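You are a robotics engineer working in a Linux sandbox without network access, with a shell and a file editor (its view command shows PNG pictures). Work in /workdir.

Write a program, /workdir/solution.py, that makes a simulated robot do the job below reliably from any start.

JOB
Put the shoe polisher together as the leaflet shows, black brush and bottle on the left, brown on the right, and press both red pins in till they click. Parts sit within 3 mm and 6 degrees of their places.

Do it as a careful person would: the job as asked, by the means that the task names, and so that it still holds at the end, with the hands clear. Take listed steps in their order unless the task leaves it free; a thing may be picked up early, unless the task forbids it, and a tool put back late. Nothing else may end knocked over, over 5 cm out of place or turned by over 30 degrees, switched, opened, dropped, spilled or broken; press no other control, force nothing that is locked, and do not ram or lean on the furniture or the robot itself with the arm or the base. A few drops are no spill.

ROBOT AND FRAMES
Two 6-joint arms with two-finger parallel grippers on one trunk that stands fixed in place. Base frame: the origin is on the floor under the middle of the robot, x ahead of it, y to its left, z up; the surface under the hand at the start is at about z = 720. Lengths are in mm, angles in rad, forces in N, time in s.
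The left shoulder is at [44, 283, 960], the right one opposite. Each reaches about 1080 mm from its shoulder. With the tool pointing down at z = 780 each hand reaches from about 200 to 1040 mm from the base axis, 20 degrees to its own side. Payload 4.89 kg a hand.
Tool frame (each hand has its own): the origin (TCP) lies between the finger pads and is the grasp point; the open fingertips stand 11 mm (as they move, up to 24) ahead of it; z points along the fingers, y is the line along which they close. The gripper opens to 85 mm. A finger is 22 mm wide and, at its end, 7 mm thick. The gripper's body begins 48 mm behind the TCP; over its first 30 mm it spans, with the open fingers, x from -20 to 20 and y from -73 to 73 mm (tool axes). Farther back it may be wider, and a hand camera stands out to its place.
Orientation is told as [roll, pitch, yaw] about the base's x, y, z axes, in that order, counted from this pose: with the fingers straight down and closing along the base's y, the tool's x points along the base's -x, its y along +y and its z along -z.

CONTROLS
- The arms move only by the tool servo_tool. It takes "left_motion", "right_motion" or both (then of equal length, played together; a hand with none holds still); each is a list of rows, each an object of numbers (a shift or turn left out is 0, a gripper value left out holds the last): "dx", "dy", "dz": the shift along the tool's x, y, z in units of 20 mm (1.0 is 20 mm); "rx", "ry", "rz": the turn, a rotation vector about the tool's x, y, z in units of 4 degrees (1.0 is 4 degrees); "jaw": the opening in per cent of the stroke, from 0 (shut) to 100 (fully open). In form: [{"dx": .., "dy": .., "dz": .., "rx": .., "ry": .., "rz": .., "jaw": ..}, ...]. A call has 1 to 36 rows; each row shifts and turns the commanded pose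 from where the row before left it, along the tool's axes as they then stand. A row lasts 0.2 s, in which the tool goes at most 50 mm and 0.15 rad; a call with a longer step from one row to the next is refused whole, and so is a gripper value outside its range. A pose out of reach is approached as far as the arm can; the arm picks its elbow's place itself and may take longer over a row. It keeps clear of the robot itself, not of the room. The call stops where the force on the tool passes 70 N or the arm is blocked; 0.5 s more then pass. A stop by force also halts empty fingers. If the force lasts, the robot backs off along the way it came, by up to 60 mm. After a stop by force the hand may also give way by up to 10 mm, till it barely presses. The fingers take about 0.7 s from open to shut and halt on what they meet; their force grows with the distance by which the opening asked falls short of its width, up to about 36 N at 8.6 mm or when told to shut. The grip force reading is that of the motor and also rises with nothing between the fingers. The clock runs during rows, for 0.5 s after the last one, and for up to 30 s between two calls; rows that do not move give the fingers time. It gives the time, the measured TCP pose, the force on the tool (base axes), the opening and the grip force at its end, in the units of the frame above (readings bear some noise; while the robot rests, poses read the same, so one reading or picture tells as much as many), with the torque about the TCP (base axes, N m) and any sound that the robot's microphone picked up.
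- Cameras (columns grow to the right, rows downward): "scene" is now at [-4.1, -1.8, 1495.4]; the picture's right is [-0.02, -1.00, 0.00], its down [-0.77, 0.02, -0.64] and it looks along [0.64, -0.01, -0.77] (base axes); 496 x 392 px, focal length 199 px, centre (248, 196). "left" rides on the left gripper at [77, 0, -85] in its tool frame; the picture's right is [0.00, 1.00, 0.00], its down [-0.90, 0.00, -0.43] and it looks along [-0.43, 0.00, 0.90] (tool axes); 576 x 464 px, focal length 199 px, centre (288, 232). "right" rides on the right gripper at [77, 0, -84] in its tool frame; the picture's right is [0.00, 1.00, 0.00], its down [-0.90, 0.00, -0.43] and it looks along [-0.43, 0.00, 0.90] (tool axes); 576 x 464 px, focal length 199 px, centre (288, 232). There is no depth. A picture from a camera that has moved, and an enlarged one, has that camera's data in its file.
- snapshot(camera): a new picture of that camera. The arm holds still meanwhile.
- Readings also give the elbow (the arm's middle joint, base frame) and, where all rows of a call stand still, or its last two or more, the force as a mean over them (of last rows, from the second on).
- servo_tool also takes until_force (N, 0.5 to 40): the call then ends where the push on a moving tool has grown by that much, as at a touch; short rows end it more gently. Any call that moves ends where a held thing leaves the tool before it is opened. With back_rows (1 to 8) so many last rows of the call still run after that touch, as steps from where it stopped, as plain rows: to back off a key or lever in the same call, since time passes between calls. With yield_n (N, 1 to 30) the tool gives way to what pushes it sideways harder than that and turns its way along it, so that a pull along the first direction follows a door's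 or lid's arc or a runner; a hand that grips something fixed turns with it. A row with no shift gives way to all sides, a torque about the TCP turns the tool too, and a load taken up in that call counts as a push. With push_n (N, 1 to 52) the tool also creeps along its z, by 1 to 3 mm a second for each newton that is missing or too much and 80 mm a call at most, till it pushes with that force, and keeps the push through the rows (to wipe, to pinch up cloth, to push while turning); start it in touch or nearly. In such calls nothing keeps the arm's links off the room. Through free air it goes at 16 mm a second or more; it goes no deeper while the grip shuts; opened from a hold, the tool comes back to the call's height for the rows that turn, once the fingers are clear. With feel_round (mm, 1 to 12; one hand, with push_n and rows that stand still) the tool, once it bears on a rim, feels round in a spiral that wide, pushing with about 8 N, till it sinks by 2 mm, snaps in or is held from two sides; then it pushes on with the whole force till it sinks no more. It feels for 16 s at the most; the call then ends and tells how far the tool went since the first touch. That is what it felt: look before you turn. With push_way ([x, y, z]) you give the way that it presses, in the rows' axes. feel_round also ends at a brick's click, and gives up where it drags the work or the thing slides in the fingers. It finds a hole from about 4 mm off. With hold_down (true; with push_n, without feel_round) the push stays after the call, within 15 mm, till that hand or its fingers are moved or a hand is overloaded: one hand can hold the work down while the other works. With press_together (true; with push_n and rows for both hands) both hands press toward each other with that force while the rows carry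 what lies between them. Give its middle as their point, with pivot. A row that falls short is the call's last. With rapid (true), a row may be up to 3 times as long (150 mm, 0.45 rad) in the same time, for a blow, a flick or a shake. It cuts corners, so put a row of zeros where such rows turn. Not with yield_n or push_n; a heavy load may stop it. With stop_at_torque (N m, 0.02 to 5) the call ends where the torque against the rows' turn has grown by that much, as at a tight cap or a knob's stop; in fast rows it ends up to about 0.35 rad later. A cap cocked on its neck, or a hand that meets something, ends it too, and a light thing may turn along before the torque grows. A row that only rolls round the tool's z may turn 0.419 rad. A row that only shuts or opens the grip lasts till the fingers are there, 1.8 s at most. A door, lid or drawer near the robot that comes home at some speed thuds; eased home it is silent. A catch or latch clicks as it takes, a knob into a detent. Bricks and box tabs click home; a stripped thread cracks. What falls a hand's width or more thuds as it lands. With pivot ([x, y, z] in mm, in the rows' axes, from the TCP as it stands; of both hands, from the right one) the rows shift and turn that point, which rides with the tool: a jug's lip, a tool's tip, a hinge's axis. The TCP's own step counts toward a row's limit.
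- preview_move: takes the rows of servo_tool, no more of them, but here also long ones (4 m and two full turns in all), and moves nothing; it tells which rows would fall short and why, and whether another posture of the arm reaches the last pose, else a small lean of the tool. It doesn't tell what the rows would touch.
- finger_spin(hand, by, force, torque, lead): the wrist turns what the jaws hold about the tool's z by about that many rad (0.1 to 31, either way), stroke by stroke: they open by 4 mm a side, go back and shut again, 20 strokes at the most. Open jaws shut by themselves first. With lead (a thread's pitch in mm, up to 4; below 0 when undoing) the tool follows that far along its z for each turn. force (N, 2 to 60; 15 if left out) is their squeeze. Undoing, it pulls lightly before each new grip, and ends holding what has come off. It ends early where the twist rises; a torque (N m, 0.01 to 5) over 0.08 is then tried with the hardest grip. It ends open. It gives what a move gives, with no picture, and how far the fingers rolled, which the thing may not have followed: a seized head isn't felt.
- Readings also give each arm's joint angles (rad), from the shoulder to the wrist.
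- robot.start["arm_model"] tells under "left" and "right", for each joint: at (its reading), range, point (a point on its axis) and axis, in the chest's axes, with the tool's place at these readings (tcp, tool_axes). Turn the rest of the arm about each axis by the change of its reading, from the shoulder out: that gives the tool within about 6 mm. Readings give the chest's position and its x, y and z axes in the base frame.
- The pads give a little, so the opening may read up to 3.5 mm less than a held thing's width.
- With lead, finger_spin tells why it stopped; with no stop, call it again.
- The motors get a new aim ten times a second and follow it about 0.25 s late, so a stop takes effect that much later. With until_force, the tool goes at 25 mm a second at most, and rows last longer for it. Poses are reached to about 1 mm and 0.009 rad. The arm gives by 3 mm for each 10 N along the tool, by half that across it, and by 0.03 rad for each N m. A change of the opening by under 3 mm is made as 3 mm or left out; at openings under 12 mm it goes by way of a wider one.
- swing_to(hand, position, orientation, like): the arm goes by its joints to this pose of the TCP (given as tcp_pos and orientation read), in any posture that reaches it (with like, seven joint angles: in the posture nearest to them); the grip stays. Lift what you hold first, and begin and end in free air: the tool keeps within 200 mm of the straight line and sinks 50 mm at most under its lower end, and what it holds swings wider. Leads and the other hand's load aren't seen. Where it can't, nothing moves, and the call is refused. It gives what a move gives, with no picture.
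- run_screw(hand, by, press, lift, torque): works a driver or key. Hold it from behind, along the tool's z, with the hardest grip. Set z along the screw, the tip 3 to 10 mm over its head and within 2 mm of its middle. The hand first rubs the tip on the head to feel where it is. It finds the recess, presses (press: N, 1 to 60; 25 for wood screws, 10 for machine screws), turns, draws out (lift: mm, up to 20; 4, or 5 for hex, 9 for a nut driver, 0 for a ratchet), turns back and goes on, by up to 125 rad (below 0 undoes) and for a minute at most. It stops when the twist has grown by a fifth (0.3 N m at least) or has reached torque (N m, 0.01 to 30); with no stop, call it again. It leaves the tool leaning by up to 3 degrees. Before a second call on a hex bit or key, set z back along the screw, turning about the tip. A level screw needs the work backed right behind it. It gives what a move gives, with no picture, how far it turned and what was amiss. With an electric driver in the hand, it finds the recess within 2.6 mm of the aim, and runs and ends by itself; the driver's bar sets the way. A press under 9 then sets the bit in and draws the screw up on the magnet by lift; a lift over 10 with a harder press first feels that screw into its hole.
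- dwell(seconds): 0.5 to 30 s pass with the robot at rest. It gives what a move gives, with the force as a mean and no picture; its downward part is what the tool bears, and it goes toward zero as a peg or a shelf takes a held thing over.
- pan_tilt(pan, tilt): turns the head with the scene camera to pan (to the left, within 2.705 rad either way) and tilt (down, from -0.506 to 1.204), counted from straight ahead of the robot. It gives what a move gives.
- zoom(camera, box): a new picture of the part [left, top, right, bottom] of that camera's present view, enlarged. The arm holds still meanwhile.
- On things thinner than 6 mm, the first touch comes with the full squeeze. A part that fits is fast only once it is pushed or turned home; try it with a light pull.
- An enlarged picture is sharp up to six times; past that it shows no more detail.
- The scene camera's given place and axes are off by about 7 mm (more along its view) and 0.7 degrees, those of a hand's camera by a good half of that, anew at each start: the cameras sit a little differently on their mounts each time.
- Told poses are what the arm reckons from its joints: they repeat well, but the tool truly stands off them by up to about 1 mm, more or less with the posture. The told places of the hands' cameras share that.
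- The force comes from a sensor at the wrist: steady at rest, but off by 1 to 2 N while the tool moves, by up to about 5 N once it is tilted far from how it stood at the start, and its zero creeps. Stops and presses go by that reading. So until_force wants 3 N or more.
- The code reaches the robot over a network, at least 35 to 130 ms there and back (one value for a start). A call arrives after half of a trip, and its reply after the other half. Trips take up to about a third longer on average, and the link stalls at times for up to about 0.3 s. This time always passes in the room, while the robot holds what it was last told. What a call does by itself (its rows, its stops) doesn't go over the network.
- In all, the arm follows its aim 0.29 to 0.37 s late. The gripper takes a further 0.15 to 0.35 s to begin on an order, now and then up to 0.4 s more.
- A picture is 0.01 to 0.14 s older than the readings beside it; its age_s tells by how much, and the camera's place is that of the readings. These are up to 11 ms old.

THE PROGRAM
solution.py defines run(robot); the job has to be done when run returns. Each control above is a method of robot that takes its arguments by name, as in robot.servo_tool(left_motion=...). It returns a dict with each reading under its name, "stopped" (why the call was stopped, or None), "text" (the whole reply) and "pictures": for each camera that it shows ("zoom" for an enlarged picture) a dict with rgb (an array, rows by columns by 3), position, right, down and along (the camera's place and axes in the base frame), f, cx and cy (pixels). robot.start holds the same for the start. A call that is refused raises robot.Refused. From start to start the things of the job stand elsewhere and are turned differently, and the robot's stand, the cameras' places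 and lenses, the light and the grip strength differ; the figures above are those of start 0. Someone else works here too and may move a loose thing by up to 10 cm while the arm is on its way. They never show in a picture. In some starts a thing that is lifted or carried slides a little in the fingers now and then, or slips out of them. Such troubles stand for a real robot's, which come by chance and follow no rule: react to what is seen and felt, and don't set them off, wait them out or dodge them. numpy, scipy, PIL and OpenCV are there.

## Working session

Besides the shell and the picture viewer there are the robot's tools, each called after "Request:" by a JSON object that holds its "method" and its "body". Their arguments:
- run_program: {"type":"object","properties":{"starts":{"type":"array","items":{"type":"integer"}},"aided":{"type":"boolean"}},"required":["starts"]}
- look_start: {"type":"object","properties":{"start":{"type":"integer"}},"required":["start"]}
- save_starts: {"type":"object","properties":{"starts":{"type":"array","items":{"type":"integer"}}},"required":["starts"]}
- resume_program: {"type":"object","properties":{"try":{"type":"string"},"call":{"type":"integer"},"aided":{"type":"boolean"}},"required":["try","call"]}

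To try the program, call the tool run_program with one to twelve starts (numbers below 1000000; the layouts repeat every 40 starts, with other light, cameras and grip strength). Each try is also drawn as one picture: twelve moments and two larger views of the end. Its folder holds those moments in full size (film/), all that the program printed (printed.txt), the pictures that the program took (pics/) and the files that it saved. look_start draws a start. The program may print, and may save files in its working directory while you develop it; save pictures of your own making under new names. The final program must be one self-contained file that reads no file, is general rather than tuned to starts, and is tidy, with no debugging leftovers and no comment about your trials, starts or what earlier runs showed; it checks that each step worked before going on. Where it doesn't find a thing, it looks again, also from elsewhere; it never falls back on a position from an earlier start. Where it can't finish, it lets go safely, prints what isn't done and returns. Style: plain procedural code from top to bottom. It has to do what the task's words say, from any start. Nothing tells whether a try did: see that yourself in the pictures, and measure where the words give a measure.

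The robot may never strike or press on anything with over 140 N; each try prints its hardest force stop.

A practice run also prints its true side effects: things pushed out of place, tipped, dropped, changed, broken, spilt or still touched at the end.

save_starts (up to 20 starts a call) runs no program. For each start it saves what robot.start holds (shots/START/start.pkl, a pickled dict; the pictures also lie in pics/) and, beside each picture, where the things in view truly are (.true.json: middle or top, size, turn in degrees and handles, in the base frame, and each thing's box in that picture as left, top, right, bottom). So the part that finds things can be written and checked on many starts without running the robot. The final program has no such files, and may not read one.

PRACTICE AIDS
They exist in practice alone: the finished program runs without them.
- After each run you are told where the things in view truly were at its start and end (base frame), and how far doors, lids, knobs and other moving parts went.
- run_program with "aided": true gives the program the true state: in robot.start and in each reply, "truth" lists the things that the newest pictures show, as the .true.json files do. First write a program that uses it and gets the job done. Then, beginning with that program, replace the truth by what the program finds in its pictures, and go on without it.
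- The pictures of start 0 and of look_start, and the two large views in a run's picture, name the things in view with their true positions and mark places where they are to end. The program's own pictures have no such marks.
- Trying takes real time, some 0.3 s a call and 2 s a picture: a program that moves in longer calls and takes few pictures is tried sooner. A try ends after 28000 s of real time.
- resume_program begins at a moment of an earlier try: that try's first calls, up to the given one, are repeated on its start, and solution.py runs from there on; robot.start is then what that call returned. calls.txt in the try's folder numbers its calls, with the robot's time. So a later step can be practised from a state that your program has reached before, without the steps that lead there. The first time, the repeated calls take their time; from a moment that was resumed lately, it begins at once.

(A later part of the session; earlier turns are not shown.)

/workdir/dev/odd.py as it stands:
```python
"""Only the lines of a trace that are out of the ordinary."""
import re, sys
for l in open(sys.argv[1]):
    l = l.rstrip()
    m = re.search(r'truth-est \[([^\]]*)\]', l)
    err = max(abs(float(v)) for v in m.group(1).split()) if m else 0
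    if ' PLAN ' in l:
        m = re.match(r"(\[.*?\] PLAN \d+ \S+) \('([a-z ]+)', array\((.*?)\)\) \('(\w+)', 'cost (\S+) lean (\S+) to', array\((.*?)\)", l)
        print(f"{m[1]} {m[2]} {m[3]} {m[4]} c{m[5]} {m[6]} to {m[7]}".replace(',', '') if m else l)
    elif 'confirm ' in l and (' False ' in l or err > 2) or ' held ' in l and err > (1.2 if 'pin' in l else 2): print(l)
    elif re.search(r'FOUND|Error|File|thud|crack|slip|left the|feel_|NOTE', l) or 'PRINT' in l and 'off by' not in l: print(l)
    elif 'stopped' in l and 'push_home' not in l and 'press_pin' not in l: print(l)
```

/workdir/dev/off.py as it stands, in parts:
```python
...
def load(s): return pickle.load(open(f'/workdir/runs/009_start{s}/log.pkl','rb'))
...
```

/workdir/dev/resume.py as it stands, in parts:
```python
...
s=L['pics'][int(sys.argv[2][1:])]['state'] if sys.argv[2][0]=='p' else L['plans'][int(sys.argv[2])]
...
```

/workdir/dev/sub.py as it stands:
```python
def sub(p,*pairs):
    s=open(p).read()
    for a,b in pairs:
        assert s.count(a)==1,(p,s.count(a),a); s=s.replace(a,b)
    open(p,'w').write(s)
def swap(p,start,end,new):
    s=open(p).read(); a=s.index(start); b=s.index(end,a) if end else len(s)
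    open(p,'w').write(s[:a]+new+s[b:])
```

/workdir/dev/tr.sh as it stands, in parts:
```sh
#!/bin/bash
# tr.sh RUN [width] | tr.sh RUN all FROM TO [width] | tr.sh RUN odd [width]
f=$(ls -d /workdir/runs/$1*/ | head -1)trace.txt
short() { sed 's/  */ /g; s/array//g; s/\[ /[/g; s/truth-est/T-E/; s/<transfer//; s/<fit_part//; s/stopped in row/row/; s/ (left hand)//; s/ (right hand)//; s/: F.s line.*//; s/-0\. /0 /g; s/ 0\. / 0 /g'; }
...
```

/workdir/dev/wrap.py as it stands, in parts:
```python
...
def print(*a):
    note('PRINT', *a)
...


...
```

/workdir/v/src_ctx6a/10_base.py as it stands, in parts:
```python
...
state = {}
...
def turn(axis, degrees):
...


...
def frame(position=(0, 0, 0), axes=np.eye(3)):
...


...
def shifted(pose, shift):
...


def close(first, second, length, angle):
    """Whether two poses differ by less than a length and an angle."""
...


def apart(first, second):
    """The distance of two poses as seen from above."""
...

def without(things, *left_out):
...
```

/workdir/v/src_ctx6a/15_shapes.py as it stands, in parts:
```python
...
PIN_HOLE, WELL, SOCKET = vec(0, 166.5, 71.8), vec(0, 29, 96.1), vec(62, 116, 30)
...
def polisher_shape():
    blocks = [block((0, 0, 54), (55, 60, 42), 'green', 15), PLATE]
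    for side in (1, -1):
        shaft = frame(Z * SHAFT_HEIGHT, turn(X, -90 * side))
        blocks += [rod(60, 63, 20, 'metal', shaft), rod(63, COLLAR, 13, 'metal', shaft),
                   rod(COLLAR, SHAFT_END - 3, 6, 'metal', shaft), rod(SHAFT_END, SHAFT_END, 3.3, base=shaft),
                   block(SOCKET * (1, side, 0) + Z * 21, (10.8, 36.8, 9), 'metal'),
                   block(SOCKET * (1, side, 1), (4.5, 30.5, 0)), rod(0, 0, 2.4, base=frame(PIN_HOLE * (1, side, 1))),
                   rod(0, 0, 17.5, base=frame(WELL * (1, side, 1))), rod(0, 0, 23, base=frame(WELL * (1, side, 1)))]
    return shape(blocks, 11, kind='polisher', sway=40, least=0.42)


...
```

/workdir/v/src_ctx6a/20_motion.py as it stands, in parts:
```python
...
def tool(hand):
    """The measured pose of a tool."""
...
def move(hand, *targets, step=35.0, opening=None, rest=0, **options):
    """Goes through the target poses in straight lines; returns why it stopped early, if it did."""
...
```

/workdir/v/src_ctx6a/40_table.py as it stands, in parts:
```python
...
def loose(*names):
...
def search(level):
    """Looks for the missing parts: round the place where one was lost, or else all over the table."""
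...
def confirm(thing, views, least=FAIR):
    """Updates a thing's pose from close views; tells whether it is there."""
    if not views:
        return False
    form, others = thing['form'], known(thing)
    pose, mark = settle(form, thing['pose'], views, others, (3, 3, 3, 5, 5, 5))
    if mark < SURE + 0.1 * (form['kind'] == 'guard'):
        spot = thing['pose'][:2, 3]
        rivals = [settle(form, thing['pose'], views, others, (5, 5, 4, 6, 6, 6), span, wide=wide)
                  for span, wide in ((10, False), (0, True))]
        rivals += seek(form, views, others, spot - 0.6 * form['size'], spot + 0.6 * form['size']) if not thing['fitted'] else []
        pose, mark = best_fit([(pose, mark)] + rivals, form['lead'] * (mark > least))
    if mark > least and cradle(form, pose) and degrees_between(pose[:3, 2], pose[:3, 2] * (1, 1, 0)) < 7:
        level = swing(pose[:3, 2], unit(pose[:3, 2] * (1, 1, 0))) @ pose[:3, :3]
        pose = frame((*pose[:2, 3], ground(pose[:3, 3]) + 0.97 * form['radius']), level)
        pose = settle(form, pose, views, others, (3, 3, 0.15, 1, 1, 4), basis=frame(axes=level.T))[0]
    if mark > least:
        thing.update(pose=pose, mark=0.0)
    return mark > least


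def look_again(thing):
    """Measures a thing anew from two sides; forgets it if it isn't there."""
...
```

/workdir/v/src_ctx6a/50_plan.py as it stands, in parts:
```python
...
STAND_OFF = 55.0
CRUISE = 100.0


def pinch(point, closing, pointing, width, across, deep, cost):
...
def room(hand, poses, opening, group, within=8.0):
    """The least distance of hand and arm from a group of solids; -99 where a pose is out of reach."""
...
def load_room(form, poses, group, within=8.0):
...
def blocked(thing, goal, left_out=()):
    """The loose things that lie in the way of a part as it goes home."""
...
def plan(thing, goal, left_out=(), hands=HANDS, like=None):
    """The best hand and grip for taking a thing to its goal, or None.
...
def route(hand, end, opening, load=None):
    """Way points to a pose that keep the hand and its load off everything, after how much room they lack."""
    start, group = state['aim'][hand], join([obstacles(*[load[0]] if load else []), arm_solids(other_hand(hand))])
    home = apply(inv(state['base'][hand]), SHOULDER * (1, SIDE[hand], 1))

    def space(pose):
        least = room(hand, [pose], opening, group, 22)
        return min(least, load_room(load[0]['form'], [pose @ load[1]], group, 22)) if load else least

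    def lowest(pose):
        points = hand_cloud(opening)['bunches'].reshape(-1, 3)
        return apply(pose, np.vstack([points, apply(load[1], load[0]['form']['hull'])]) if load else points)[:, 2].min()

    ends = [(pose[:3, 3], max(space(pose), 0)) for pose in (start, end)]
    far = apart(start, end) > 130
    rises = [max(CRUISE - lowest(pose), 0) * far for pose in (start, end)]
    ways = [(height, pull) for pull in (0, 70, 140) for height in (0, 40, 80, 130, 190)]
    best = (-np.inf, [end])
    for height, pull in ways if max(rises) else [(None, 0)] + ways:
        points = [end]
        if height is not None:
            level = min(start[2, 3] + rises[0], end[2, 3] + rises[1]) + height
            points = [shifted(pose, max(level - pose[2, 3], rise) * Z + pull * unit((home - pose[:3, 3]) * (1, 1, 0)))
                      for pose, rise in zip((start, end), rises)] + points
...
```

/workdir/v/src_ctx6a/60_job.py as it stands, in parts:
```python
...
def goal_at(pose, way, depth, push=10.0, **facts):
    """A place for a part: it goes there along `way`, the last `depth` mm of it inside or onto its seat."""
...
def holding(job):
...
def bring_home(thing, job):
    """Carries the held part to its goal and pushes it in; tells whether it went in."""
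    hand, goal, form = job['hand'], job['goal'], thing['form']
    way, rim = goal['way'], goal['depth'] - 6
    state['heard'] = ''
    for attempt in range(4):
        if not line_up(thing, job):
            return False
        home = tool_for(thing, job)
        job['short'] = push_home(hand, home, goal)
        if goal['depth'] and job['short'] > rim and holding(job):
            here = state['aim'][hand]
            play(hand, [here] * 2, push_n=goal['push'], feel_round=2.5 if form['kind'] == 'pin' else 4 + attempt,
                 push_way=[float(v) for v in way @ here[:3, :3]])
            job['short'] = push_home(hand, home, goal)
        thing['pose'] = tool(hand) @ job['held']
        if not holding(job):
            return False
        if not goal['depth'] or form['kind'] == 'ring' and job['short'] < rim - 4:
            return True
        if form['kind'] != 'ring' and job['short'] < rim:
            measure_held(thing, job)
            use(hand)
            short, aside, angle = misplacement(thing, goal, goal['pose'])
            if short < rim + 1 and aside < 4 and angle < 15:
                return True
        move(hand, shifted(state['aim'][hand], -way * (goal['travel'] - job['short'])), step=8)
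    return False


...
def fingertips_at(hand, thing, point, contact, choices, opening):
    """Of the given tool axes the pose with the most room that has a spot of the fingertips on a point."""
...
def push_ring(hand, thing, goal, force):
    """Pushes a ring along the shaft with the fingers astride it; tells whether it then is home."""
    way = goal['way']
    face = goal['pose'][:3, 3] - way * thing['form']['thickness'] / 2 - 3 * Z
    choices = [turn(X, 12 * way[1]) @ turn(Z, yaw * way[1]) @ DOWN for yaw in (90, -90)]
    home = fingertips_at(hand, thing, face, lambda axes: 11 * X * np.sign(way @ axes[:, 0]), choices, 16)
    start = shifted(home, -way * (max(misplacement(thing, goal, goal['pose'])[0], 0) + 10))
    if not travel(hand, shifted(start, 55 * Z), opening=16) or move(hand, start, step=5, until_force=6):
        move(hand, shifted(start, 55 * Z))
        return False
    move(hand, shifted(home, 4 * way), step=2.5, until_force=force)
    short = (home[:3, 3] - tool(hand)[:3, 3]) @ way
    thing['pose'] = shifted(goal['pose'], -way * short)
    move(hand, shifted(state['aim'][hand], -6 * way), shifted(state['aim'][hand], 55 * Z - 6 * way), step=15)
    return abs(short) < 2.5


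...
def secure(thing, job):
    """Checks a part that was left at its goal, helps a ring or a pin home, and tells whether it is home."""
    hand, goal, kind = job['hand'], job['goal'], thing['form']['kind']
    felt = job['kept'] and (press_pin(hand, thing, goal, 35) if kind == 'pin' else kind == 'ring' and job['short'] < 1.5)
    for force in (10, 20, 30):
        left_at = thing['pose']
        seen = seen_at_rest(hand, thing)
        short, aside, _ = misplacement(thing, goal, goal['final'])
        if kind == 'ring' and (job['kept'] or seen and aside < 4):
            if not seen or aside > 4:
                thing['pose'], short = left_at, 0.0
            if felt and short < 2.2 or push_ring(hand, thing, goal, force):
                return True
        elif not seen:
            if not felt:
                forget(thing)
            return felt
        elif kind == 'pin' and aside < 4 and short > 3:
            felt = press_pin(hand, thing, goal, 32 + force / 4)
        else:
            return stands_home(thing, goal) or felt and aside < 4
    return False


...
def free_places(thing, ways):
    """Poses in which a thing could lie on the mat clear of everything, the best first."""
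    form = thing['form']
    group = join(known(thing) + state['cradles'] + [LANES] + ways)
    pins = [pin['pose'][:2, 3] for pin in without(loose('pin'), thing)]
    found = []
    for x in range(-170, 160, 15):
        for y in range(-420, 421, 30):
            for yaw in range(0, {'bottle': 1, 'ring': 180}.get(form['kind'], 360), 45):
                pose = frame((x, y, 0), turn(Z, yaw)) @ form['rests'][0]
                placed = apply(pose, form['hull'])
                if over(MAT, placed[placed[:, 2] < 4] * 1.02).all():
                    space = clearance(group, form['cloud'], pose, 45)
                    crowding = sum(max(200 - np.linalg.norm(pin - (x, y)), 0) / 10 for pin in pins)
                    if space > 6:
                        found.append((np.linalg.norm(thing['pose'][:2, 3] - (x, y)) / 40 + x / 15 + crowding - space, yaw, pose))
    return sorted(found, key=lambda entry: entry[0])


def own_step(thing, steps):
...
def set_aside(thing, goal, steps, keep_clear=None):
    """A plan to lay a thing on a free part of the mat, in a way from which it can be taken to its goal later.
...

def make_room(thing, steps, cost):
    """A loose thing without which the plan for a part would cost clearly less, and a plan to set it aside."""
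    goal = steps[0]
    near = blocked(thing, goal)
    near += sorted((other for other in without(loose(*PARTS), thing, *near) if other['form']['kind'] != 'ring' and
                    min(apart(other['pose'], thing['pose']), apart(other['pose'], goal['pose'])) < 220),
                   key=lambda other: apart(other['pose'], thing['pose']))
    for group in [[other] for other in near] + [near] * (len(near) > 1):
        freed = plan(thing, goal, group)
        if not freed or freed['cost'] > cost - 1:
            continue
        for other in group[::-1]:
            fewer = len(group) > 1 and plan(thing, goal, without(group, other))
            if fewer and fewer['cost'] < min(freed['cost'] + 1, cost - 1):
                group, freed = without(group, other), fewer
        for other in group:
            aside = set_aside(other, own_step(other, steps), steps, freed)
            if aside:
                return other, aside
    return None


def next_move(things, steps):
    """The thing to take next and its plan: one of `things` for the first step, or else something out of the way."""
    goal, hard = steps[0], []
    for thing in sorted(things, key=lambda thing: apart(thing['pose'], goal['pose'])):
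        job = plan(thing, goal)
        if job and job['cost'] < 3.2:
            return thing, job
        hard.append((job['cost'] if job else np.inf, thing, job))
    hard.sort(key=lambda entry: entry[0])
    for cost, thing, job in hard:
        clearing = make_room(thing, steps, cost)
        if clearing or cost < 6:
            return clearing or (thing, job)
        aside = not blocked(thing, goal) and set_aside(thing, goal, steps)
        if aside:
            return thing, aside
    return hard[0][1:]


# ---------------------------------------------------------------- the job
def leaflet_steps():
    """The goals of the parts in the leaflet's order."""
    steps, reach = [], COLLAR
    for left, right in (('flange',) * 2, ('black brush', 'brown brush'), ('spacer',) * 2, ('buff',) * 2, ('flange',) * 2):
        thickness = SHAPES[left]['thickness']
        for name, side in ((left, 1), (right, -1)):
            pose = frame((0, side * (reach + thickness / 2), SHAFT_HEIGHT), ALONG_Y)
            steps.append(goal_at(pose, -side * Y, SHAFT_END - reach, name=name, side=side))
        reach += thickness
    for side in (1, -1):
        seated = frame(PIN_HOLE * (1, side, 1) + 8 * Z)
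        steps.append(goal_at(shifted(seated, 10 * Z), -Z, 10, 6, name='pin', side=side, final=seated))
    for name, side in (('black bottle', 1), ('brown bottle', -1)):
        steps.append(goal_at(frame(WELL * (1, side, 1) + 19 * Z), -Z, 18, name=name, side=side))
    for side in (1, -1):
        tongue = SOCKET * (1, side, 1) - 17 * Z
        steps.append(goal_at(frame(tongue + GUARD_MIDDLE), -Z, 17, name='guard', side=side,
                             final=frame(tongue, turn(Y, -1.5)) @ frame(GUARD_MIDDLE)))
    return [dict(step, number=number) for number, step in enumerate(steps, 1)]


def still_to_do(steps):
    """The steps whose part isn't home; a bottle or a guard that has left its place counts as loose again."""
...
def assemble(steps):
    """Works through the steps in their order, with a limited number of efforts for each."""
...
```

```bash
cd /workdir && export OMP_NUM_THREADS=1; dev/tr.sh 024_start52 all 541 720 170 | grep -v " look \|travel" | head -40; cat src/35_search.py
```

```text
[541 1062.3] watch 19 gu74 bl68 br70
[541 1062.3] NOTE search 1
[566 1107.3] FOUND 3.7s missing {}
[566 1107.3] guard [231.9 79.9 22. ] [75. 0 66.] (T-E [-0.9 -0.9 1. ] tilt 48)
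[573 1121.0] confirm guard [217, 218] True mark 0.84 [231.3 78.8 23.7] moved [-0.8 -2.8 20.1] axis [74. 0 67.] (T-E [-0.3 0.2 -0.7] tilt 48)
[573 1121.0] watch 20 bl67 br68 gu94
[573 1121.0] NOTE no plan 20 guard
[573 1121.0] NOTE shove False ['guard'] loosen<assemble<_run_code
[573 1121.0] NOTE shove False ['guard'] loosen<assemble<_run_code
[578 1132.3] confirm guard [219, 220] True mark 0.88 [231.8 79. 24.4] moved [0.5 0.2 0.7] axis [73. 0 68.] (T-E [-0.8 0 -1.4] tilt 48)
[582 1138.7] confirm guard [221, 222] True mark 0.85 [231.2 78.9 23.7] moved [-0.7 -0.9 1.6] axis [74. 0 68.] (T-E [-0.2 0.1 -0.7] tilt 48)
[586 1144.3] watch 21 gu90 bl67 br70 gu88
[586 1144.3] NOTE no plan 21 guard
[586 1144.3] NOTE shove False ['guard'] loosen<assemble<_run_code
[586 1144.3] NOTE shove False ['guard'] loosen<assemble<_run_code
[590 1154.4] confirm guard [226, 227] True mark 0.88 [231.4 79.2 23.8] moved [-0.4 0.2 -0.6] axis [74. 0 67.] (T-E [-0.4 -0.2 -0.8] tilt 48)
[594 1160.7] confirm guard [228, 229] True mark 0.82 [231.5 79.2 23.9] moved [0.3 0.2 0.3] axis [74. 0 68.] (T-E [-0.5 -0.2 -0.9] tilt 48)
[594 1160.7] NOTE second_opinion 
[594 1160.7] NOTE search 1
[619 1203.6] FOUND 0.2s missing {'guard': 2}
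[622 1203.6] watch 22 gu89 bl68 br69 gu92
[622 1203.6] NOTE no plan 22 guard
[622 1203.6] NOTE shove False ['guard'] loosen<assemble<_run_code
[622 1203.6] NOTE shove False ['guard'] loosen<assemble<_run_code
[626 1214.4] confirm guard [246, 247] True mark 0.87 [231.4 79.2 23.6] moved [0. 0.1 -0.1] axis [74. 0 67.] (T-E [-0.4 -0.2 -0.6] tilt 48)
[630 1220.7] confirm guard [248, 249] True mark 0.82 [231.4 79.1 23.8] moved [0 0 -0.1] axis [74. 0 67.] (T-E [-0.4 -0.1 -0.8] tilt 48)
[635 1227.2] watch 23 gu89 bl66 br69 gu90
[635 1227.2] NOTE no plan 23 guard
[635 1227.2] NOTE shove False ['guard'] loosen<assemble<_run_code
[635 1227.2] NOTE shove False ['guard'] loosen<assemble<_run_code
[639 1237.4] confirm guard [253, 254] True mark 0.86 [231.4 79.2 23.8] moved [-0.1 -0.1 0.1] axis [74. 0 68.] (T-E [-0.4 -0.2 -0.8] tilt 48)
[643 1244.1] confirm guard [255, 256] True mark 0.83 [231.4 79.2 23.8] moved [0 0.1 0 ] axis [74. 0 67.] (T-E [-0.4 -0.2 -0.8] tilt 48)
[648 1250.6] watch 24 gu88 bl66 br70 gu88
[648 1250.6] NOTE no plan 24 guard
[648 1250.6] NOTE shove False ['guard'] loosen<assemble<_run_code
[648 1250.6] NOTE shove False ['guard'] loosen<assemble<_run_code
[652 1260.7] confirm guard [260, 261] True mark 0.86 [231.5 79.1 24. ] moved [0.1 -0.1 0.2] axis [74. 0 68.] (T-E [-0.5 -0.1 -1. ] tilt 48)
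[656 1268.8] confirm guard [262, 263] True mark 0.84 [231.5 79. 23.8] moved [0. -0.2 0 ] axis [74. 0 67.] (T-E [-0.5 0 -0.8] tilt 48)
[660 1274.3] watch 25 gu93 bl67 br69 gu89
[660 1274.3] NOTE no plan 25 guard
# ---------------------------------------------------------------- searching

def over(piece, points):
    return (abs(points[..., :2] - piece['pose'][:2, 3]) < piece['half'][:2]).all(-1)


def ground(points):
    """The height of what lies under points: the polisher's plate, the mat or the table."""
    return np.where(over(PLATE, points), 12.0, np.where(over(MAT, points), 0.0, -9.0))


def sharpness(view, point):
    """Pixels for each mm at a point, or 0 where the view doesn't hold it."""
    camera = viewpoint(view)
    seen = apply(inv(camera), point)
    covered = view['screens'] and hidden(join(view['screens']), point[None], camera[:3, 3])[0]
    return view['f'] / seen[2] if seen[2] > 25 and in_picture(view, project(view, seen)) and not covered else 0.0


def open_pixels(view, others):
    """Where in a view no known thing is; what is flat doesn't count."""
    mask = np.ones(view['edges'].shape[1:], np.uint8)
    into = inv(viewpoint(view))
    for group in others + view['screens']:
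        for corners in group['corners'][group['corners'][..., 2].max(1) > 15]:
            seen = apply(into, corners)
            if (seen[:, 2] > 8).sum() > 2:
                pixels = np.clip(project(view, seen[seen[:, 2] > 8]), -8000, 8000)
                cv2.fillConvexPoly(mask, cv2.convexHull(np.rint(pixels).astype(np.int32)), 0)
    return mask.astype(np.float32)


def evidence(form, view, others, spot):
    """A view's colours and edges round a spot, without the known things, at two scales that suit the shape."""
    into = inv(viewpoint(view))
    seen = apply(into, spot)
    size = form['size'] * view['f'] / max(seen[2], 60)
    low, high = (np.clip(project(view, seen) + sign * 3 * size, 0, view['limit'] - 8).astype(int) for sign in (-1, 1))
    window = np.s_[low[1]:high[1] + 8, low[0]:high[0] + 8]
    mask, shrink = open_pixels(view, others)[window] / 100, min(1.0, 45 / size)
    colours, edges = (np.array([cv2.resize(layer[window] * mask, None, fx=shrink, fy=shrink, interpolation=cv2.INTER_AREA)
                                for layer in layers]) for layers in (view['colours'], view['edges']))
    scales = []
    for sigma in (max(0.09 * size * shrink, 1.3), max(0.03 * size * shrink, 0.8)):
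        lines = blurred(edges, sigma)
        lines = np.clip((lines - 0.6 * lines.mean(0)) * (1 + sigma), 0, 1)
        scales.append([np.pad(maps, ((0, 0), (1, 1), (1, 1))) for maps in (blurred(colours, sigma), lines)])
    return {'into': into, 'f': view['f'] * shrink, 'centre': (view['centre'] - low + 0.5) * shrink + 0.5, 'scales': scales}


def rate(form, poses, clues, scale):
    """How well a shape at each of many poses explains the colours and edges."""
    skin, edges = form['few skin'], form['few edges']
    total = np.zeros(len(poses))
    for clue in clues:
        colours, lines = clue['scales'][scale]
        placed = (clue['into'] @ poses).astype(np.float32)
        axes, origins = placed[:, :3, :3].transpose(0, 2, 1), placed[:, None, :3, 3]
        eyes = -(origins @ placed[:, :3, :3])
        facing = np.maximum((unit(eyes[:, 0]) @ skin[:, 3:6].T), 0) * skin[:, 6]
        shades = lookup(colours, skin[:, 7].astype(int), project(clue, skin[:, :3] @ axes + origins))
        total += (facing * shades).sum(1) / (0.5 * facing.sum(1) + skin[:, 6].sum() / 8)
        which, edge = np.nonzero(showing(edges, eyes[:, 0]))
        seen, tangents = ((edges[:, k] @ axes)[which, edge] for k in (0, 1))
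        seen += origins[which, 0]
        hits = lookup(lines, edge_bins(edge_normals(seen, tangents)), project(clue, seen))
        total += 2 * np.bincount(which, hits, len(poses)) / np.maximum(np.bincount(which, None, len(poses)), 1)
    return total / len(clues)


def jostle(poses, mm, degrees, rng):
    """Copies of poses, each shifted and turned at random; mm and degrees are the spreads along x, y, z."""
    moved = poses.copy()
    moved[:, :3, 3] += rng.normal(0, 1, (len(poses), 3)) * mm
    moved[:, :3, :3] = exp(np.radians(rng.normal(0, 1, (len(poses), 3)) * degrees)) @ poses[:, :3, :3]
    return moved


def best_poses(form, spot, clues, rng):
    """The poses near a spot that explain the views best: many tries, of which the better ones are refined."""
    size, count, leans = form['size'], 900, form['kind'] == 'guard'
    floor = 0.0 if form['kind'] == 'polisher' else ground(spot)
    tries = []
    for rest in form['rests']:
        poses = np.tile(shifted(rest, vec(*spot[:2], floor)), (count, 1, 1))
        poses[:, :3, :3] = exp(np.radians(form['sway']) * rng.uniform(-1, 1, (count, 1)) * Z) @ rest[:3, :3]
        poses = jostle(poses, vec(0.25, 0.25, 0) * size, 0, rng)
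        if leans:
            poses[::2] = jostle(poses[::2], 0, vec(18, 18, 0), rng)
            poses[::2, 2, 3] = floor - (poses[::2, 2, :3] @ form['hull'].T).min(1)
        tries.append(poses[np.argsort(-rate(form, poses, clues, 0))[:40 // len(form['rests'])]])
    poses = np.vstack(tries)
    for stage, spread in enumerate((1, 1, 0.7, 0.7, 0.5, 0.5, 0.35, 0.25, 0.2, 0.12, 0.08)):
        free = leans or stage > 5 and form['kind'] in ('ring', 'pin')
        brood = jostle(np.repeat(poses, 24, 0), spread * size * vec(0.12, 0.12, 0.08 * free),
                       spread * vec(7 * free, 7 * free, min(12, form['sway'] / 6)), rng).reshape(-1, 24, 4, 4)
        brood[:, 0] = poses
        scores = rate(form, brood.reshape(-1, 4, 4), clues, int(stage > 5)).reshape(-1, 24)
        order = np.argsort(-scores.max(1))[:max(int(0.75 * len(poses)), 4)]
        poses = brood[order, scores[order].argmax(1)]
    return poses[:2]


def colour_marks(form, pose, views, others):
    """The share of a shape's visible skin that has its colour, and of the space just round it that hasn't."""
    skin = form['few skin']
    points, normals = apply(pose, skin[:, :3]), skin[:, 3:6] @ pose[:3, :3].T
    screens = others + cradle(form, pose) + [solids([TABLE])]
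    neighbours = [group for group in others if group['size'].max() < SHAPES['leaflet']['size'] - 20]
    inside, outside, witnesses = np.full(2, 1e-6), vec(0.24, 0.3), 0
    for view in views:
        camera = viewpoint(view)
        weights = np.maximum((unit(camera[:3, 3] - points) * normals).sum(1), 0) * skin[:, 6]
        seen = apply(inv(camera), points)
        pixels = project(view, seen)
        free = in_picture(view, pixels) & (seen[:, 2] > 25) & (weights > 0)
        free[free] = ~hidden(join(screens + view['screens']), points[free], camera[:3, 3])
        shades = (lookup(view['colours'], skin[free, 7].astype(int), pixels[free]) + 100) / 200
        inside += weights[free] @ shades, weights[free].sum()
        if weights[free].sum() > 0.25 * weights.sum():
            witnesses += 1
            contour = cv2.convexHull(project(view, apply(inv(camera) @ pose, form['hull'])).astype(np.float32))[:, 0]
            contour = np.linspace(contour, np.roll(contour, 1, 0), 4, endpoint=False)
            lengths = np.linalg.norm(contour[1] - contour[0], axis=1) / np.ptp(contour[0], axis=0).max()
            spokes = contour - pixels.mean(0)
            halo = contour + 0.15 * spokes + 2 * unit(spokes)
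            weights = lengths * in_picture(view, halo) * lookup(open_pixels(view, neighbours)[None], 0, halo)
            unlike = (100 - lookup(view['colours'], form['blocks'][0]['colour'], halo)) / 200
            outside += (weights * unlike).sum(), weights.sum()
    return (inside[0] / inside[1], outside[0] / outside[1]) if witnesses >= min(2, len(views)) else (0.0, 0.0)


def settle(form, pose, views, others, doubt, span=0.0, basis=np.eye(4), wide=False):
    """Fits a shape from a rough pose, if wide from a very rough one; returns the pose and a mark from 0 to 1."""
    screens, reach = others + cradle(form, pose), np.clip(form['size'] / 12, 2, 4)
    if wide:
        pose = fit(form, pose, views, 3 * np.asarray(doubt), screens, span, form['size'] / vec(5, 5, 7, 7, 10, 14), basis)[0]
    pose, support, _ = fit(form, pose, views, doubt, screens, span * (not wide), (reach, reach, 0.7 * reach, 1.2, 0.9), basis)
    inside, outside = colour_marks(form, pose, views, others)
    return pose, float(np.sqrt(support * inside * outside))


def best_fit(fits, lead=0.0):
    """The fit with the best mark; the first one has a lead."""
    best = max(fits, key=lambda pair: pair[1])
    return best if best[1] > fits[0][1] + lead else fits[0]


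def colour_votes(form, views, others, spots):
    """For a grid of spots, how much more the views show the shape's colours there than round about."""
    votes, maps = np.zeros(spots.shape[:2]), []
    for view in views:
        mask = open_pixels(view, others)
        sigma = 0.2 * form['size'] * view['f'] / max(np.linalg.norm(viewpoint(view)[:3, 3] - spots, axis=2).min(), 150)
        shades = [(mask * view['colours'][piece['colour']] / 100 + mask) / 2
                  for piece in form['blocks'][:form['telltale']]]
        maps.append(blurred([mask] + shades, np.clip(sigma, 1, 14)).astype(np.float16))
    for rest in form['rests'][:2]:
        points = spots + (ground(spots) + rest[2, 3])[..., None] * Z
        sums = np.zeros((1 + form['telltale'], *votes.shape))
        for view, layers in zip(views, maps):
            seen = apply(inv(viewpoint(view)), points)
            pixels = project(view, seen)
            sums += [lookup(layers, k, pixels) * in_picture(view, pixels) * (seen[..., 2] > 25) for k in range(len(layers))]
        votes = np.maximum(votes, form['telltale'] * sums[1:].min(0) / (sums[0] + 0.7))
    return votes - 0.8 * cv2.GaussianBlur(votes, (0, 0), 6)


def seek(form, views, others, low, high, count=1):
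    """Looks for things of one shape between two corners on the table; returns (pose, mark), the best first."""
    rng = np.random.default_rng(len(views))
    step = max(form['size'] / 4, 4.0)
    spots = np.stack(np.meshgrid(np.arange(low[0], high[0], step), np.arange(low[1], high[1], step), 0.0), -1)[:, :, 0]
    untried = np.ones(spots.shape[:2], bool)
    found, known = [], list(others)
    votes = colour_votes(form, views, known, spots)
    for _ in range(2 * count + 5):
        peak = np.unravel_index((votes * untried).argmax(), votes.shape)
        if votes[peak] * untried[peak] < 0.07 or sum(mark > SURE for _, mark in found) >= count:
            break
        untried &= np.linalg.norm(spots - spots[peak], axis=2) > form['size']
        spot = spots[peak] + form['rests'][0][:3, 3]
        near = sorted((view for view in views if sharpness(view, spot)), key=lambda view: -sharpness(view, spot))[:4]
        if not near:
            continue
        clues, pose, mark = [evidence(form, view, known, spot) for view in near], None, -1.0
        for again in range(4):
            tries = best_poses(form, pose[:3, 3] if again % 2 else spot, clues, rng)
            pose, mark = best_fit([(pose, mark)] + [settle(form, start, near, known, (4, 4, 4, 6, 6, 6), wide=wide)
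                                                    for start in tries for wide in (False, True)])
            if not (0.2 < mark < 0.9 if form['kind'] == 'guard' else 0.35 < mark < 0.6 and not again):
                break
        points = apply(pose, form['few skin'][:, :3])
        clash = known and (distance(join(known), points) < 0.5).mean() > 0.25
        grounded = -14 < points[:, 2].min() < 30 or form['kind'] == 'polisher' and abs(pose[2, 3]) < 50
        if mark > form['least'] and grounded and not clash:
            found.append((pose, mark))
            known.append(solids(form['blocks'], pose))
            votes = colour_votes(form, views, known, spots)
    return sorted(found, key=lambda pair: -pair[1])[:count]
```

```bash
cd /workdir && cat dev/sub.py && cat > v/e.py <<'E'
import sys; sys.path.insert(0,'dev')
from sub import *
sub('40_table','''    if mark > least:
        thing.update(pose=pose, mark=0.0)
    return mark > least
''','''    if mark > least:
        thing.update(pose=pose, mark=0.0)
        doubles = [other for other in loose(thing['name']) if close(other['pose'], pose, 6, np.inf)]
        state['things'] = without(state['things'], *without(doubles, thing))
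    return mark > least
''')
sub('50_plan','''        least = room(hand, [pose], opening, group, 22)
        return min(least, load_room(load[0]['form'], [pose @ load[1]], group, 22)) if load else least
''','''        least = room(hand, [pose], opening, group, 22)
        if not load:
            return least
        inland = (pose @ load[1])[0, 3] - TABLE_FRONT
        return min(least, load_room(load[0]['form'], [pose @ load[1]], group, 22), max(inland / 5, 10))
''')
sub('50_plan','''    """Way points to a pose that keep the hand and its load off everything, after how much room they lack."""
''','''    """Way points to a pose that keep the hand and its load off everything, after how much room they lack.

    A load also keeps away from the table's front edge, and is carried lower than an empty hand.
    """
''')
sub('50_plan','''max(CRUISE - lowest(pose), 0) * far''','''max(CRUISE * (0.6 if load else 1) - lowest(pose), 0) * far''')
sub('50_plan','''CRUISE = 100.0
''','''CRUISE = 100.0
TABLE_FRONT = -225.0
''')
sub('60_job','''        thing['pose'] = tool(hand) @ job['held']
        if not holding(job):
            return False
        if not goal['depth'] or''','''        if form['kind'] == 'pin' and goal['depth'] and job['short'] < rim:
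            move(hand, shifted(state['aim'][hand], way * (job['short'] + 2)), step=2)
        thing['pose'] = tool(hand) @ job['held']
        if not holding(job):
            return False
        if not goal['depth'] or''')
sub('60_job','''    home = fingertips_at(hand, thing, face, lambda axes: 11 * X * np.sign(way @ axes[:, 0]), choices, 16)
''','''    opening = min(thing['form']['radius'] + 3, 22)
    home = fingertips_at(hand, thing, face, lambda axes: 11 * X * np.sign(way @ axes[:, 0]), choices, opening)
''')
sub('60_job','shifted(start, 55 * Z), opening=16)','shifted(start, 55 * Z), opening=opening)')
sub('60_job','''        elif kind == 'pin' and aside < 4 and short > 3:
            felt''','''        elif kind == 'pin' and aside < 4 and short > 9.5:
            flange = next(other for other in state['things'] if other['fitted'] == goal['number'] - 2)
            push_ring(hand, flange, goal['flange'], force)
            return False
        elif kind == 'pin' and aside < 4 and short > 3:
            felt''')
sub('60_job','''    """Checks a part that was left at its goal, helps a ring or a pin home, and tells whether it is home."""
''','''    """Checks a part that was left at its goal, helps a ring or a pin home, and tells whether it is home.

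    A pin that stands high rests on the flange's rim: the flange is pushed back, and the pin has to be set anew.
    """
''')
sub('60_job','''    for side in (1, -1):
        seated = frame(PIN_HOLE * (1, side, 1) + 8 * Z)
        steps.append(goal_at(shifted(seated, 10 * Z), -Z, 10, 6, name='pin', side=side, final=seated))
''','''    for side, flange in zip((1, -1), steps[-2:]):
        hole, off_flange = PIN_HOLE * (1, side, 1), turn(X, -3 * side)
        steps.append(goal_at(frame(hole, off_flange) @ frame(18 * Z), -off_flange @ Z, 10, 6, name='pin', side=side,
                             final=frame(hole + 8 * Z), flange=flange))
''')
sub('60_job','''    return [dict(step, number=number) for number, step in enumerate(steps, 1)]''',
'''    return [dict(step, number=number, pair=(number + 1) // 2) for number, step in enumerate(steps, 1)]''')
sub('60_job','for x in range(-170, 160, 15):','for x in range(-155, 160, 15):')
sub('60_job','''np.linalg.norm(thing['pose'][:2, 3] - (x, y)) / 40 + x / 15 + crowding - space, yaw, pose))''',
'''apart(thing['pose'], pose) / 40 + abs(x + 110) / 15 + crowding - space, yaw, pose))''')
sub('60_job','''def make_room(thing, steps, cost):
    """A loose thing without which the plan for a part would cost clearly less, and a plan to set it aside."""
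    goal = steps[0]
''','''def make_room(thing, goal, steps, cost):
    """A loose thing without which the plan for a part would cost clearly less, and a plan to set it aside."""
''')
swap('60_job','next_move','''def next_move(things, steps):
    """The thing to take next and its plan: one of `things` for its side of the next pair, or one that is in the way."""
    pair, hard = [step for step in steps if step['pair'] == steps[0]['pair']], []
    for thing in sorted(things, key=lambda thing: apart(thing['pose'], own_step(thing, pair)['pose'])):
        job = plan(thing, own_step(thing, pair))
        if job and job['cost'] < 3.2:
            return thing, job
        hard.append((job['cost'] if job else np.inf, thing, job))
    hard.sort(key=lambda entry: entry[0])
    for cost, thing, job in hard:
        goal = own_step(thing, pair)
        clearing = make_room(thing, goal, steps, cost)
        if clearing or cost < 6:
            return clearing or (thing, job)
        aside = not blocked(thing, goal) and set_aside(thing, goal, steps)
        if aside:
            return thing, aside
    return hard[0][1:]
''')
E
python3 v/e.py && grep -n "TABLE\b\|MAT =" src/15_shapes.py; cat dev/resume.py; cat build.sh
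```

```text
def sub(p,*pairs):
    s=open(p).read()
    for a,b in pairs:
        assert s.count(a)==1,(p,s.count(a),a); s=s.replace(a,b)
    open(p,'w').write(s)
def swap(p,start,end,new):
    s=open(p).read(); a=s.index(start); b=s.index(end,a) if end else len(s)
    open(p,'w').write(s[:a]+new+s[b:])
"""resume.py RUN PLAN [extra.py]: builds solution.py so that it goes on from that plan of that run; prints the call number."""
import sys, pickle, glob, base64, zlib, subprocess
d=glob.glob(f'/workdir/runs/{sys.argv[1]}*/')[0]
L=pickle.load(open(d+'log.pkl','rb'))
s=L['pics'][int(sys.argv[2][1:])]['state'] if sys.argv[2][0]=='p' else L['plans'][int(sys.argv[2])]
blob=base64.b64encode(zlib.compress(pickle.dumps(s))).decode()
open('/workdir/v/resume_part.py','w').write(f'''
import base64, zlib
def resumed(robot):
    s = pickle.loads(zlib.decompress(base64.b64decode("{blob}")))
    state.clear(); state['misses'] = 0; state.update(s); state.update(robot=robot, reply=robot.start, heard='')
    state['things'] = [dict({{'mark': 0.0}}, **t, form=SHAPES[t['name']]) for t in s['things']]
    DEV['calls'] = s['calls']
    if s['M'] is not None: DEV['M'] = s['M']
    go()
def go():
    assemble(leaflet_steps()); print('left:', [s['name'] for s in still_to_do(leaflet_steps())])
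MAIN = resumed
'''+(open(sys.argv[3]).read() if len(sys.argv)>3 else ''))
subprocess.run(['/workdir/build.sh','dev','/workdir/v/resume_part.py']); print(d,'call',s['calls'])
#!/bin/bash
# ./build.sh [dev]
cd /workdir; cat src/*.py | sed -e :a -e '/^\n*$/{$d;N;ba' -e '}' > solution.py
[ "$1" = dev ] && cat dev/wrap.py >> solution.py
[ -n "$2" ] && cat "$2" >> solution.py
python3 -c "import ast;ast.parse(open('solution.py').read())"; wc -l solution.pyTraceback (most recent call last):
  File "/workdir/v/e.py", line 3, in <module>
    sub('40_table','''    if mark > least:
    ~~~^^^^^^^^^^^^^^^^^^^^^^^^^^^^^^^^^^^
            thing.update(pose=pose, mark=0.0)
            ^^^^^^^^^^^^^^^^^^^^^^^^^^^^^^^^^
    ...<5 lines>...
        return mark > least
        ^^^^^^^^^^^^^^^^^^^
    ''')
    ^^^^
  File "/workdir/dev/sub.py", line 2, in sub
    s=open(p).read()
      ~~~~^^^
FileNotFoundError: [Errno 2] No such file or directory: '40_table'
```

```bash
cd /workdir && cat >> dev/sub.py <<'E'
def rep(name,a,b): sub(f'/workdir/src/{name}.py',(a,b))
def func(name,fn,new):
    import re
    p=f'/workdir/src/{name}.py'; s=open(p).read(); a=s.index(f'def {fn}(')
    m=re.search(r'\n\n\n',s[a:]); b=a+m.start()+1 if m else len(s)
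    open(p,'w').write(s[:a]+new+s[b:])
E
sed -i "s/^sub(/rep(/; s/^swap(/func(/" v/e.py && python3 v/e.py && grep -n "TABLE\b\|MAT =" src/15_shapes.py; python3 dev/resume.py 024_start47 15
```

```text
188:MAT = block((-10, 0, -4.5), (180, 450, 4.5))
190:TABLE = block((0, 0, -59), (1500, 1500, 50))
2255 solution.py
/workdir/runs/024_start47/ call 421
```

```bash
cd /workdir && cat > v/x.py <<'E'
def go():
    steps = leaflet_steps()[:12]
    assemble(steps); print('left:', [s['name'] for s in still_to_do(steps)])
E
python3 dev/resume.py 024_start47 15 v/x.py
```

```text
2258 solution.py
/workdir/runs/024_start47/ call 421
```

Request:
{"method": "resume_program", "body": {"try": "024_start47", "call": 421, "aided": true}}

```text
start 47: the program ran to its end; ended at 948 s after 42 calls; force stops 0; side effects: none; picture: runs/025_start47/film.png
truly, at the start (base frame, mm): metal flange middle [735.0, 170.0, 747.0], turned 0.0 degrees; black brush wheel middle [845.0, 215.0, 772.0], turned 0.0 degrees; yellow spacer middle [735.0, 270.0, 742.0], turned 180.0 degrees; felt buff middle [845.0, 282.0, 771.0], turned 1.0 degrees; metal flange middle [735.0, 220.0, 747.0], turned 0.0 degrees; green splash guard middle [904.0, -41.0, 732.0], turned -130.0 degrees; black cream bottle middle [566.0, 149.0, 766.0], turned 123.0 degrees; metal flange middle [735.0, -410.0, 747.0], turned 0.0 degrees; brown brush wheel middle [845.0, -455.0, 772.0], turned -5.0 degrees; yellow spacer middle [735.0, -510.0, 742.0], turned 180.0 degrees; felt buff middle [845.0, -522.0, 771.0], turned 1.0 degrees; metal flange middle [735.0, -460.0, 747.0], turned 0.0 degrees; green splash guard middle [847.0, -370.0, 744.0], turned 29.0 degrees; brown cream bottle middle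 [628.0, -332.0, 766.0], turned 34.0 degrees; red locking pin middle [601.0, 270.0, 736.0], turned 40.0 degrees; red locking pin middle [619.0, -506.0, 736.0], turned 54.0 degrees
truly, at the end (base frame, mm): metal flange middle [750.0, -42.0, 795.0], turned 180.0 degrees; black brush wheel middle [750.0, -23.0, 795.0], turned 180.0 degrees; yellow spacer middle [750.0, 0.0, 795.0], turned 180.0 degrees; felt buff middle [750.0, 19.0, 795.0], turned 180.0 degrees; metal flange middle [750.0, 34.0, 795.0], turned 180.0 degrees; green splash guard middle [904.0, -41.0, 732.0], turned -130.0 degrees; black cream bottle middle [566.0, 149.0, 766.0], turned 123.0 degrees; metal flange middle [750.0, -198.0, 795.0], turned 0.0 degrees; brown brush wheel middle [750.0, -217.0, 795.0], turned 0.0 degrees; yellow spacer middle [750.0, -240.0, 795.0], turned 0.0 degrees; felt buff middle [750.0, -259.0, 795.0], turned 0.0 degrees; metal flange middle [750.0, -274.0, 795.0], turned 180.0 degrees; green splash guard middle [605.0, -195.0, 736.0], turned -1.0 degrees; brown cream bottle middle [628.0, -332.0, 766.0], turned 34.0 degrees; red locking pin middle [750.0, 46.0, 799.0], turned 148.0 degrees; red locking pin middle [750.0, -287.0, 799.0], turned -134.0 degrees
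left: []
```

```bash
cd /workdir && dev/tr.sh 025_start47 all 430 470 200 | grep -v "look \|travel<park"; python3 dev/resume.py 024_start47 22 v/x.py
```

```text
[430 876.2] r take<carry_out 1 rows jaw30 p [-90.1 -416.7 45.8] miss [0.1 0.2 -0.3] F [-1.1, -2.0, -0.8] gap 30.0 
[431 878.0] r take<carry_out 5 rows until=6 p [-107.4 -403.4 30.8] miss [0.4 0.2 0.2] F [-1.3, -1.6, -0.3] gap 30.0 
[432 879.5] r take<carry_out 4 rows until=6 p [-112.5 -399.8 26. ] miss [0.5 -0.2 0 ] F [-0.8, -2.4, -0.1] gap 30.0 
[433 881.6] r set_jaw<take 4 rows jaw0 p [-112.5 -399.8 26. ] miss [0.5 -0.2 0 ] F [-1.0, -1.8, 0.9] gap 13.5 
[434 883.5] r take<carry_out 6 rows until=20 p [-112.8 -399.7 56.4] miss [0.2 -0.1 0.4] F [-1.2, -1.8, -0.1] gap 13.5 
[435 888.4] r travel<line_up<bring_home 21 rows p [-9.1 -185.8 128.4] miss [0.5 0.4 0.3] F [0.2, 1.8, -0.6] gap 13.5 
[436 894.4] l travel<go_to_see<peek 26 rows jaw85 p [-178.5 -65.1 221.2] miss [-1.5 -0.2 -0.7] F [-1.6, -0.5, -3.0] gap 85.1 
[438 894.4] held pin change [-0.6 1. -1.8] [0. -1.2 -0.8] (T-E [0.5 -0.1 0.1] tilt 3)
[440 902.5] r line_up<bring_home 4 rows p [-8. -186.4 119. ] miss [0.3 -0.8 0.3] F [1.1, 1.9, -0.5] gap 13.5 
[441 904.6] r push_home<bring_home 10 rows until=6 p [-8.2 -185.6 105.6] miss [0.1 -1. 9.9] F [0.5, 1.3, -0.3] gap 13.5 row 7
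[442 908.1] r bring_home<carry_out 2 rows push_=6 feel_=2.5 p [-8.5 -185.5 97.3] miss [-0.2 -0.3 -8.3] F [0.7, 1.6, 0.2] gap 13.5 the right tool went since the first touch: [-0.2, 0.0, -7.6] | row 2: 
[442 908.1] r push_home<bring_home 0 rows until=6 p [-8.5 -185.5 97.3] miss [] F [0.7, 1.6, 0.2] gap 13.5 the right tool went since the first touch: [-0.2, 0.0, -7.6] | row 2: it sank and bears again,
[443 909.0] r bring_home<carry_out 1 rows p [-8.5 -185.4 97.7] miss [0 0.2 -1. ] F [0.6, 1.2, -1.8] gap 13.5 
[444 915.6] l travel<go_to_see<peek 29 rows jaw85 p [-232.3 -168.2 141.5] miss [-5. -1.2 -2. ] F [-2.5, 0.5, -2.3] gap 85.1 
[445 916.7] l travel<go_to_see<peek 2 rows p [-227. -167.2 143.7] miss [0.3 -0.3 0.2] F [-2.6, -0.5, -3.6] gap 85.1 
[447 916.7] held pin change [0. 0 0.] [0. 0 0.] (T-E [0. 0.4 -0.2] tilt 2)
[450 926.7] r set_jaw<let_go 3 rows jaw26 p [-8.4 -185.3 98.1] miss [0.1 0.3 -0.1] F [0.6, 1.8, -0.3] gap 26.4 
[451 928.0] r let_go<carry_out 3 rows p [-14. -196.8 114.8] miss [0. -0.6 0.5] F [1.3, 1.8, -0.8] gap 26.4 
[452 929.3] r let_go<carry_out 3 rows p [-23.6 -214.9 142.9] miss [0.1 0 0.7] F [0.8, 2.1, -0.8] gap 26.4 
[453 931.8] r travel<press_pin<secure 9 rows jaw0 p [0.3 -170.8 158. ] miss [0.3 -0.3 0.6] F [-0.8, 0.0, -0.4] gap 0.0 
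[454 932.8] r press_pin<secure<carry_out 1 rows p [0.5 -170.8 130.9] miss [0.5 -0.3 0.5] F [0.0, 1.0, 0.6] gap 0.0 
[455 937.9] r press_pin<secure<carry_out 22 rows until=35 p [0.9 -170.1 111. ] miss [0.9 0.4 12.6] F [-4.6, 1.6, 29.2] gap 0.0 heard: snap
[456 939.4] r press_pin<secure<carry_out 4 rows jaw40 p [0.2 -171.3 156.6] miss [0.2 -0.8 -0.8] F [0.0, 1.1, -0.5] gap 39.9 
[458 943.6] r travel<go_to_see<peek 16 rows jaw85 p [-114.6 -168.1 143.6] miss [0.2 -0.7 -0.5] F [1.8, 1.6, 0.3] gap 84.8 
[459 943.6] confirm pin [9, 10] True mark 0.83 [0.2 -166.5 79.1] moved [0.2 0 -0.7] axis [0 0 100.] (T-E [-0.2 -0.5 0.9] tilt 0)
[463 947.5] watch 1 gu87 bl74 br75 gu83
[463 947.5] PRINT left: []
[463 947.5] NOTE memory 166 MB cpu 5
2258 solution.py
/workdir/runs/024_start47/ call 689
```

Request:
{"method": "resume_program", "body": {"try": "024_start47", "call": 689, "aided": true}}

```text
start 47: the program ran to its end; ended at 1541 s after 60 calls; force stops 0; side effects: none; picture: runs/026_start47/film.png
truly, at the start (base frame, mm): metal flange middle [735.0, 170.0, 747.0], turned 0.0 degrees; black brush wheel middle [845.0, 215.0, 772.0], turned 0.0 degrees; yellow spacer middle [735.0, 270.0, 742.0], turned 180.0 degrees; felt buff middle [845.0, 282.0, 771.0], turned 1.0 degrees; metal flange middle [735.0, 220.0, 747.0], turned 0.0 degrees; green splash guard middle [904.0, -41.0, 732.0], turned -130.0 degrees; black cream bottle middle [566.0, 149.0, 766.0], turned 123.0 degrees; metal flange middle [735.0, -410.0, 747.0], turned 0.0 degrees; brown brush wheel middle [845.0, -455.0, 772.0], turned -5.0 degrees; yellow spacer middle [735.0, -510.0, 742.0], turned 180.0 degrees; felt buff middle [845.0, -522.0, 771.0], turned 1.0 degrees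; metal flange middle [735.0, -460.0, 747.0], turned 0.0 degrees; green splash guard middle [847.0, -370.0, 744.0], turned 29.0 degrees; brown cream bottle middle [628.0, -332.0, 766.0], turned 34.0 degrees; red locking pin middle [601.0, 270.0, 736.0], turned 40.0 degrees; red locking pin middle [619.0, -506.0, 736.0], turned 54.0 degrees
truly, at the end (base frame, mm): black brush wheel middle [750.0, -23.0, 795.0], turned -180.0 degrees; yellow spacer middle [750.0, 0.0, 795.0], turned -180.0 degrees; felt buff middle [750.0, 19.0, 795.0], turned -180.0 degrees; metal flange middle [750.0, 34.0, 795.0], turned -180.0 degrees; green splash guard middle [904.0, -42.0, 732.0], turned -130.0 degrees; black cream bottle middle [566.0, 149.0, 766.0], turned 123.0 degrees; metal flange middle [750.0, -198.0, 795.0], turned 0.0 degrees; brown brush wheel middle [750.0, -217.0, 795.0], turned 0.0 degrees; yellow spacer middle [750.0, -240.0, 795.0], turned 0.0 degrees; felt buff middle [750.0, -259.0, 795.0], turned -180.0 degrees; metal flange middle [750.0, -276.0, 795.0], turned 180.0 degrees; green splash guard middle [605.0, -195.0, 736.0], turned -1.0 degrees; brown cream bottle middle [595.0, -508.0, 766.0], turned 38.0 degrees; red locking pin middle [750.0, 47.0, 799.0], turned 148.0 degrees; red locking pin middle [750.0, -287.0, 799.0], turned -35.0 degrees
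left: []
```

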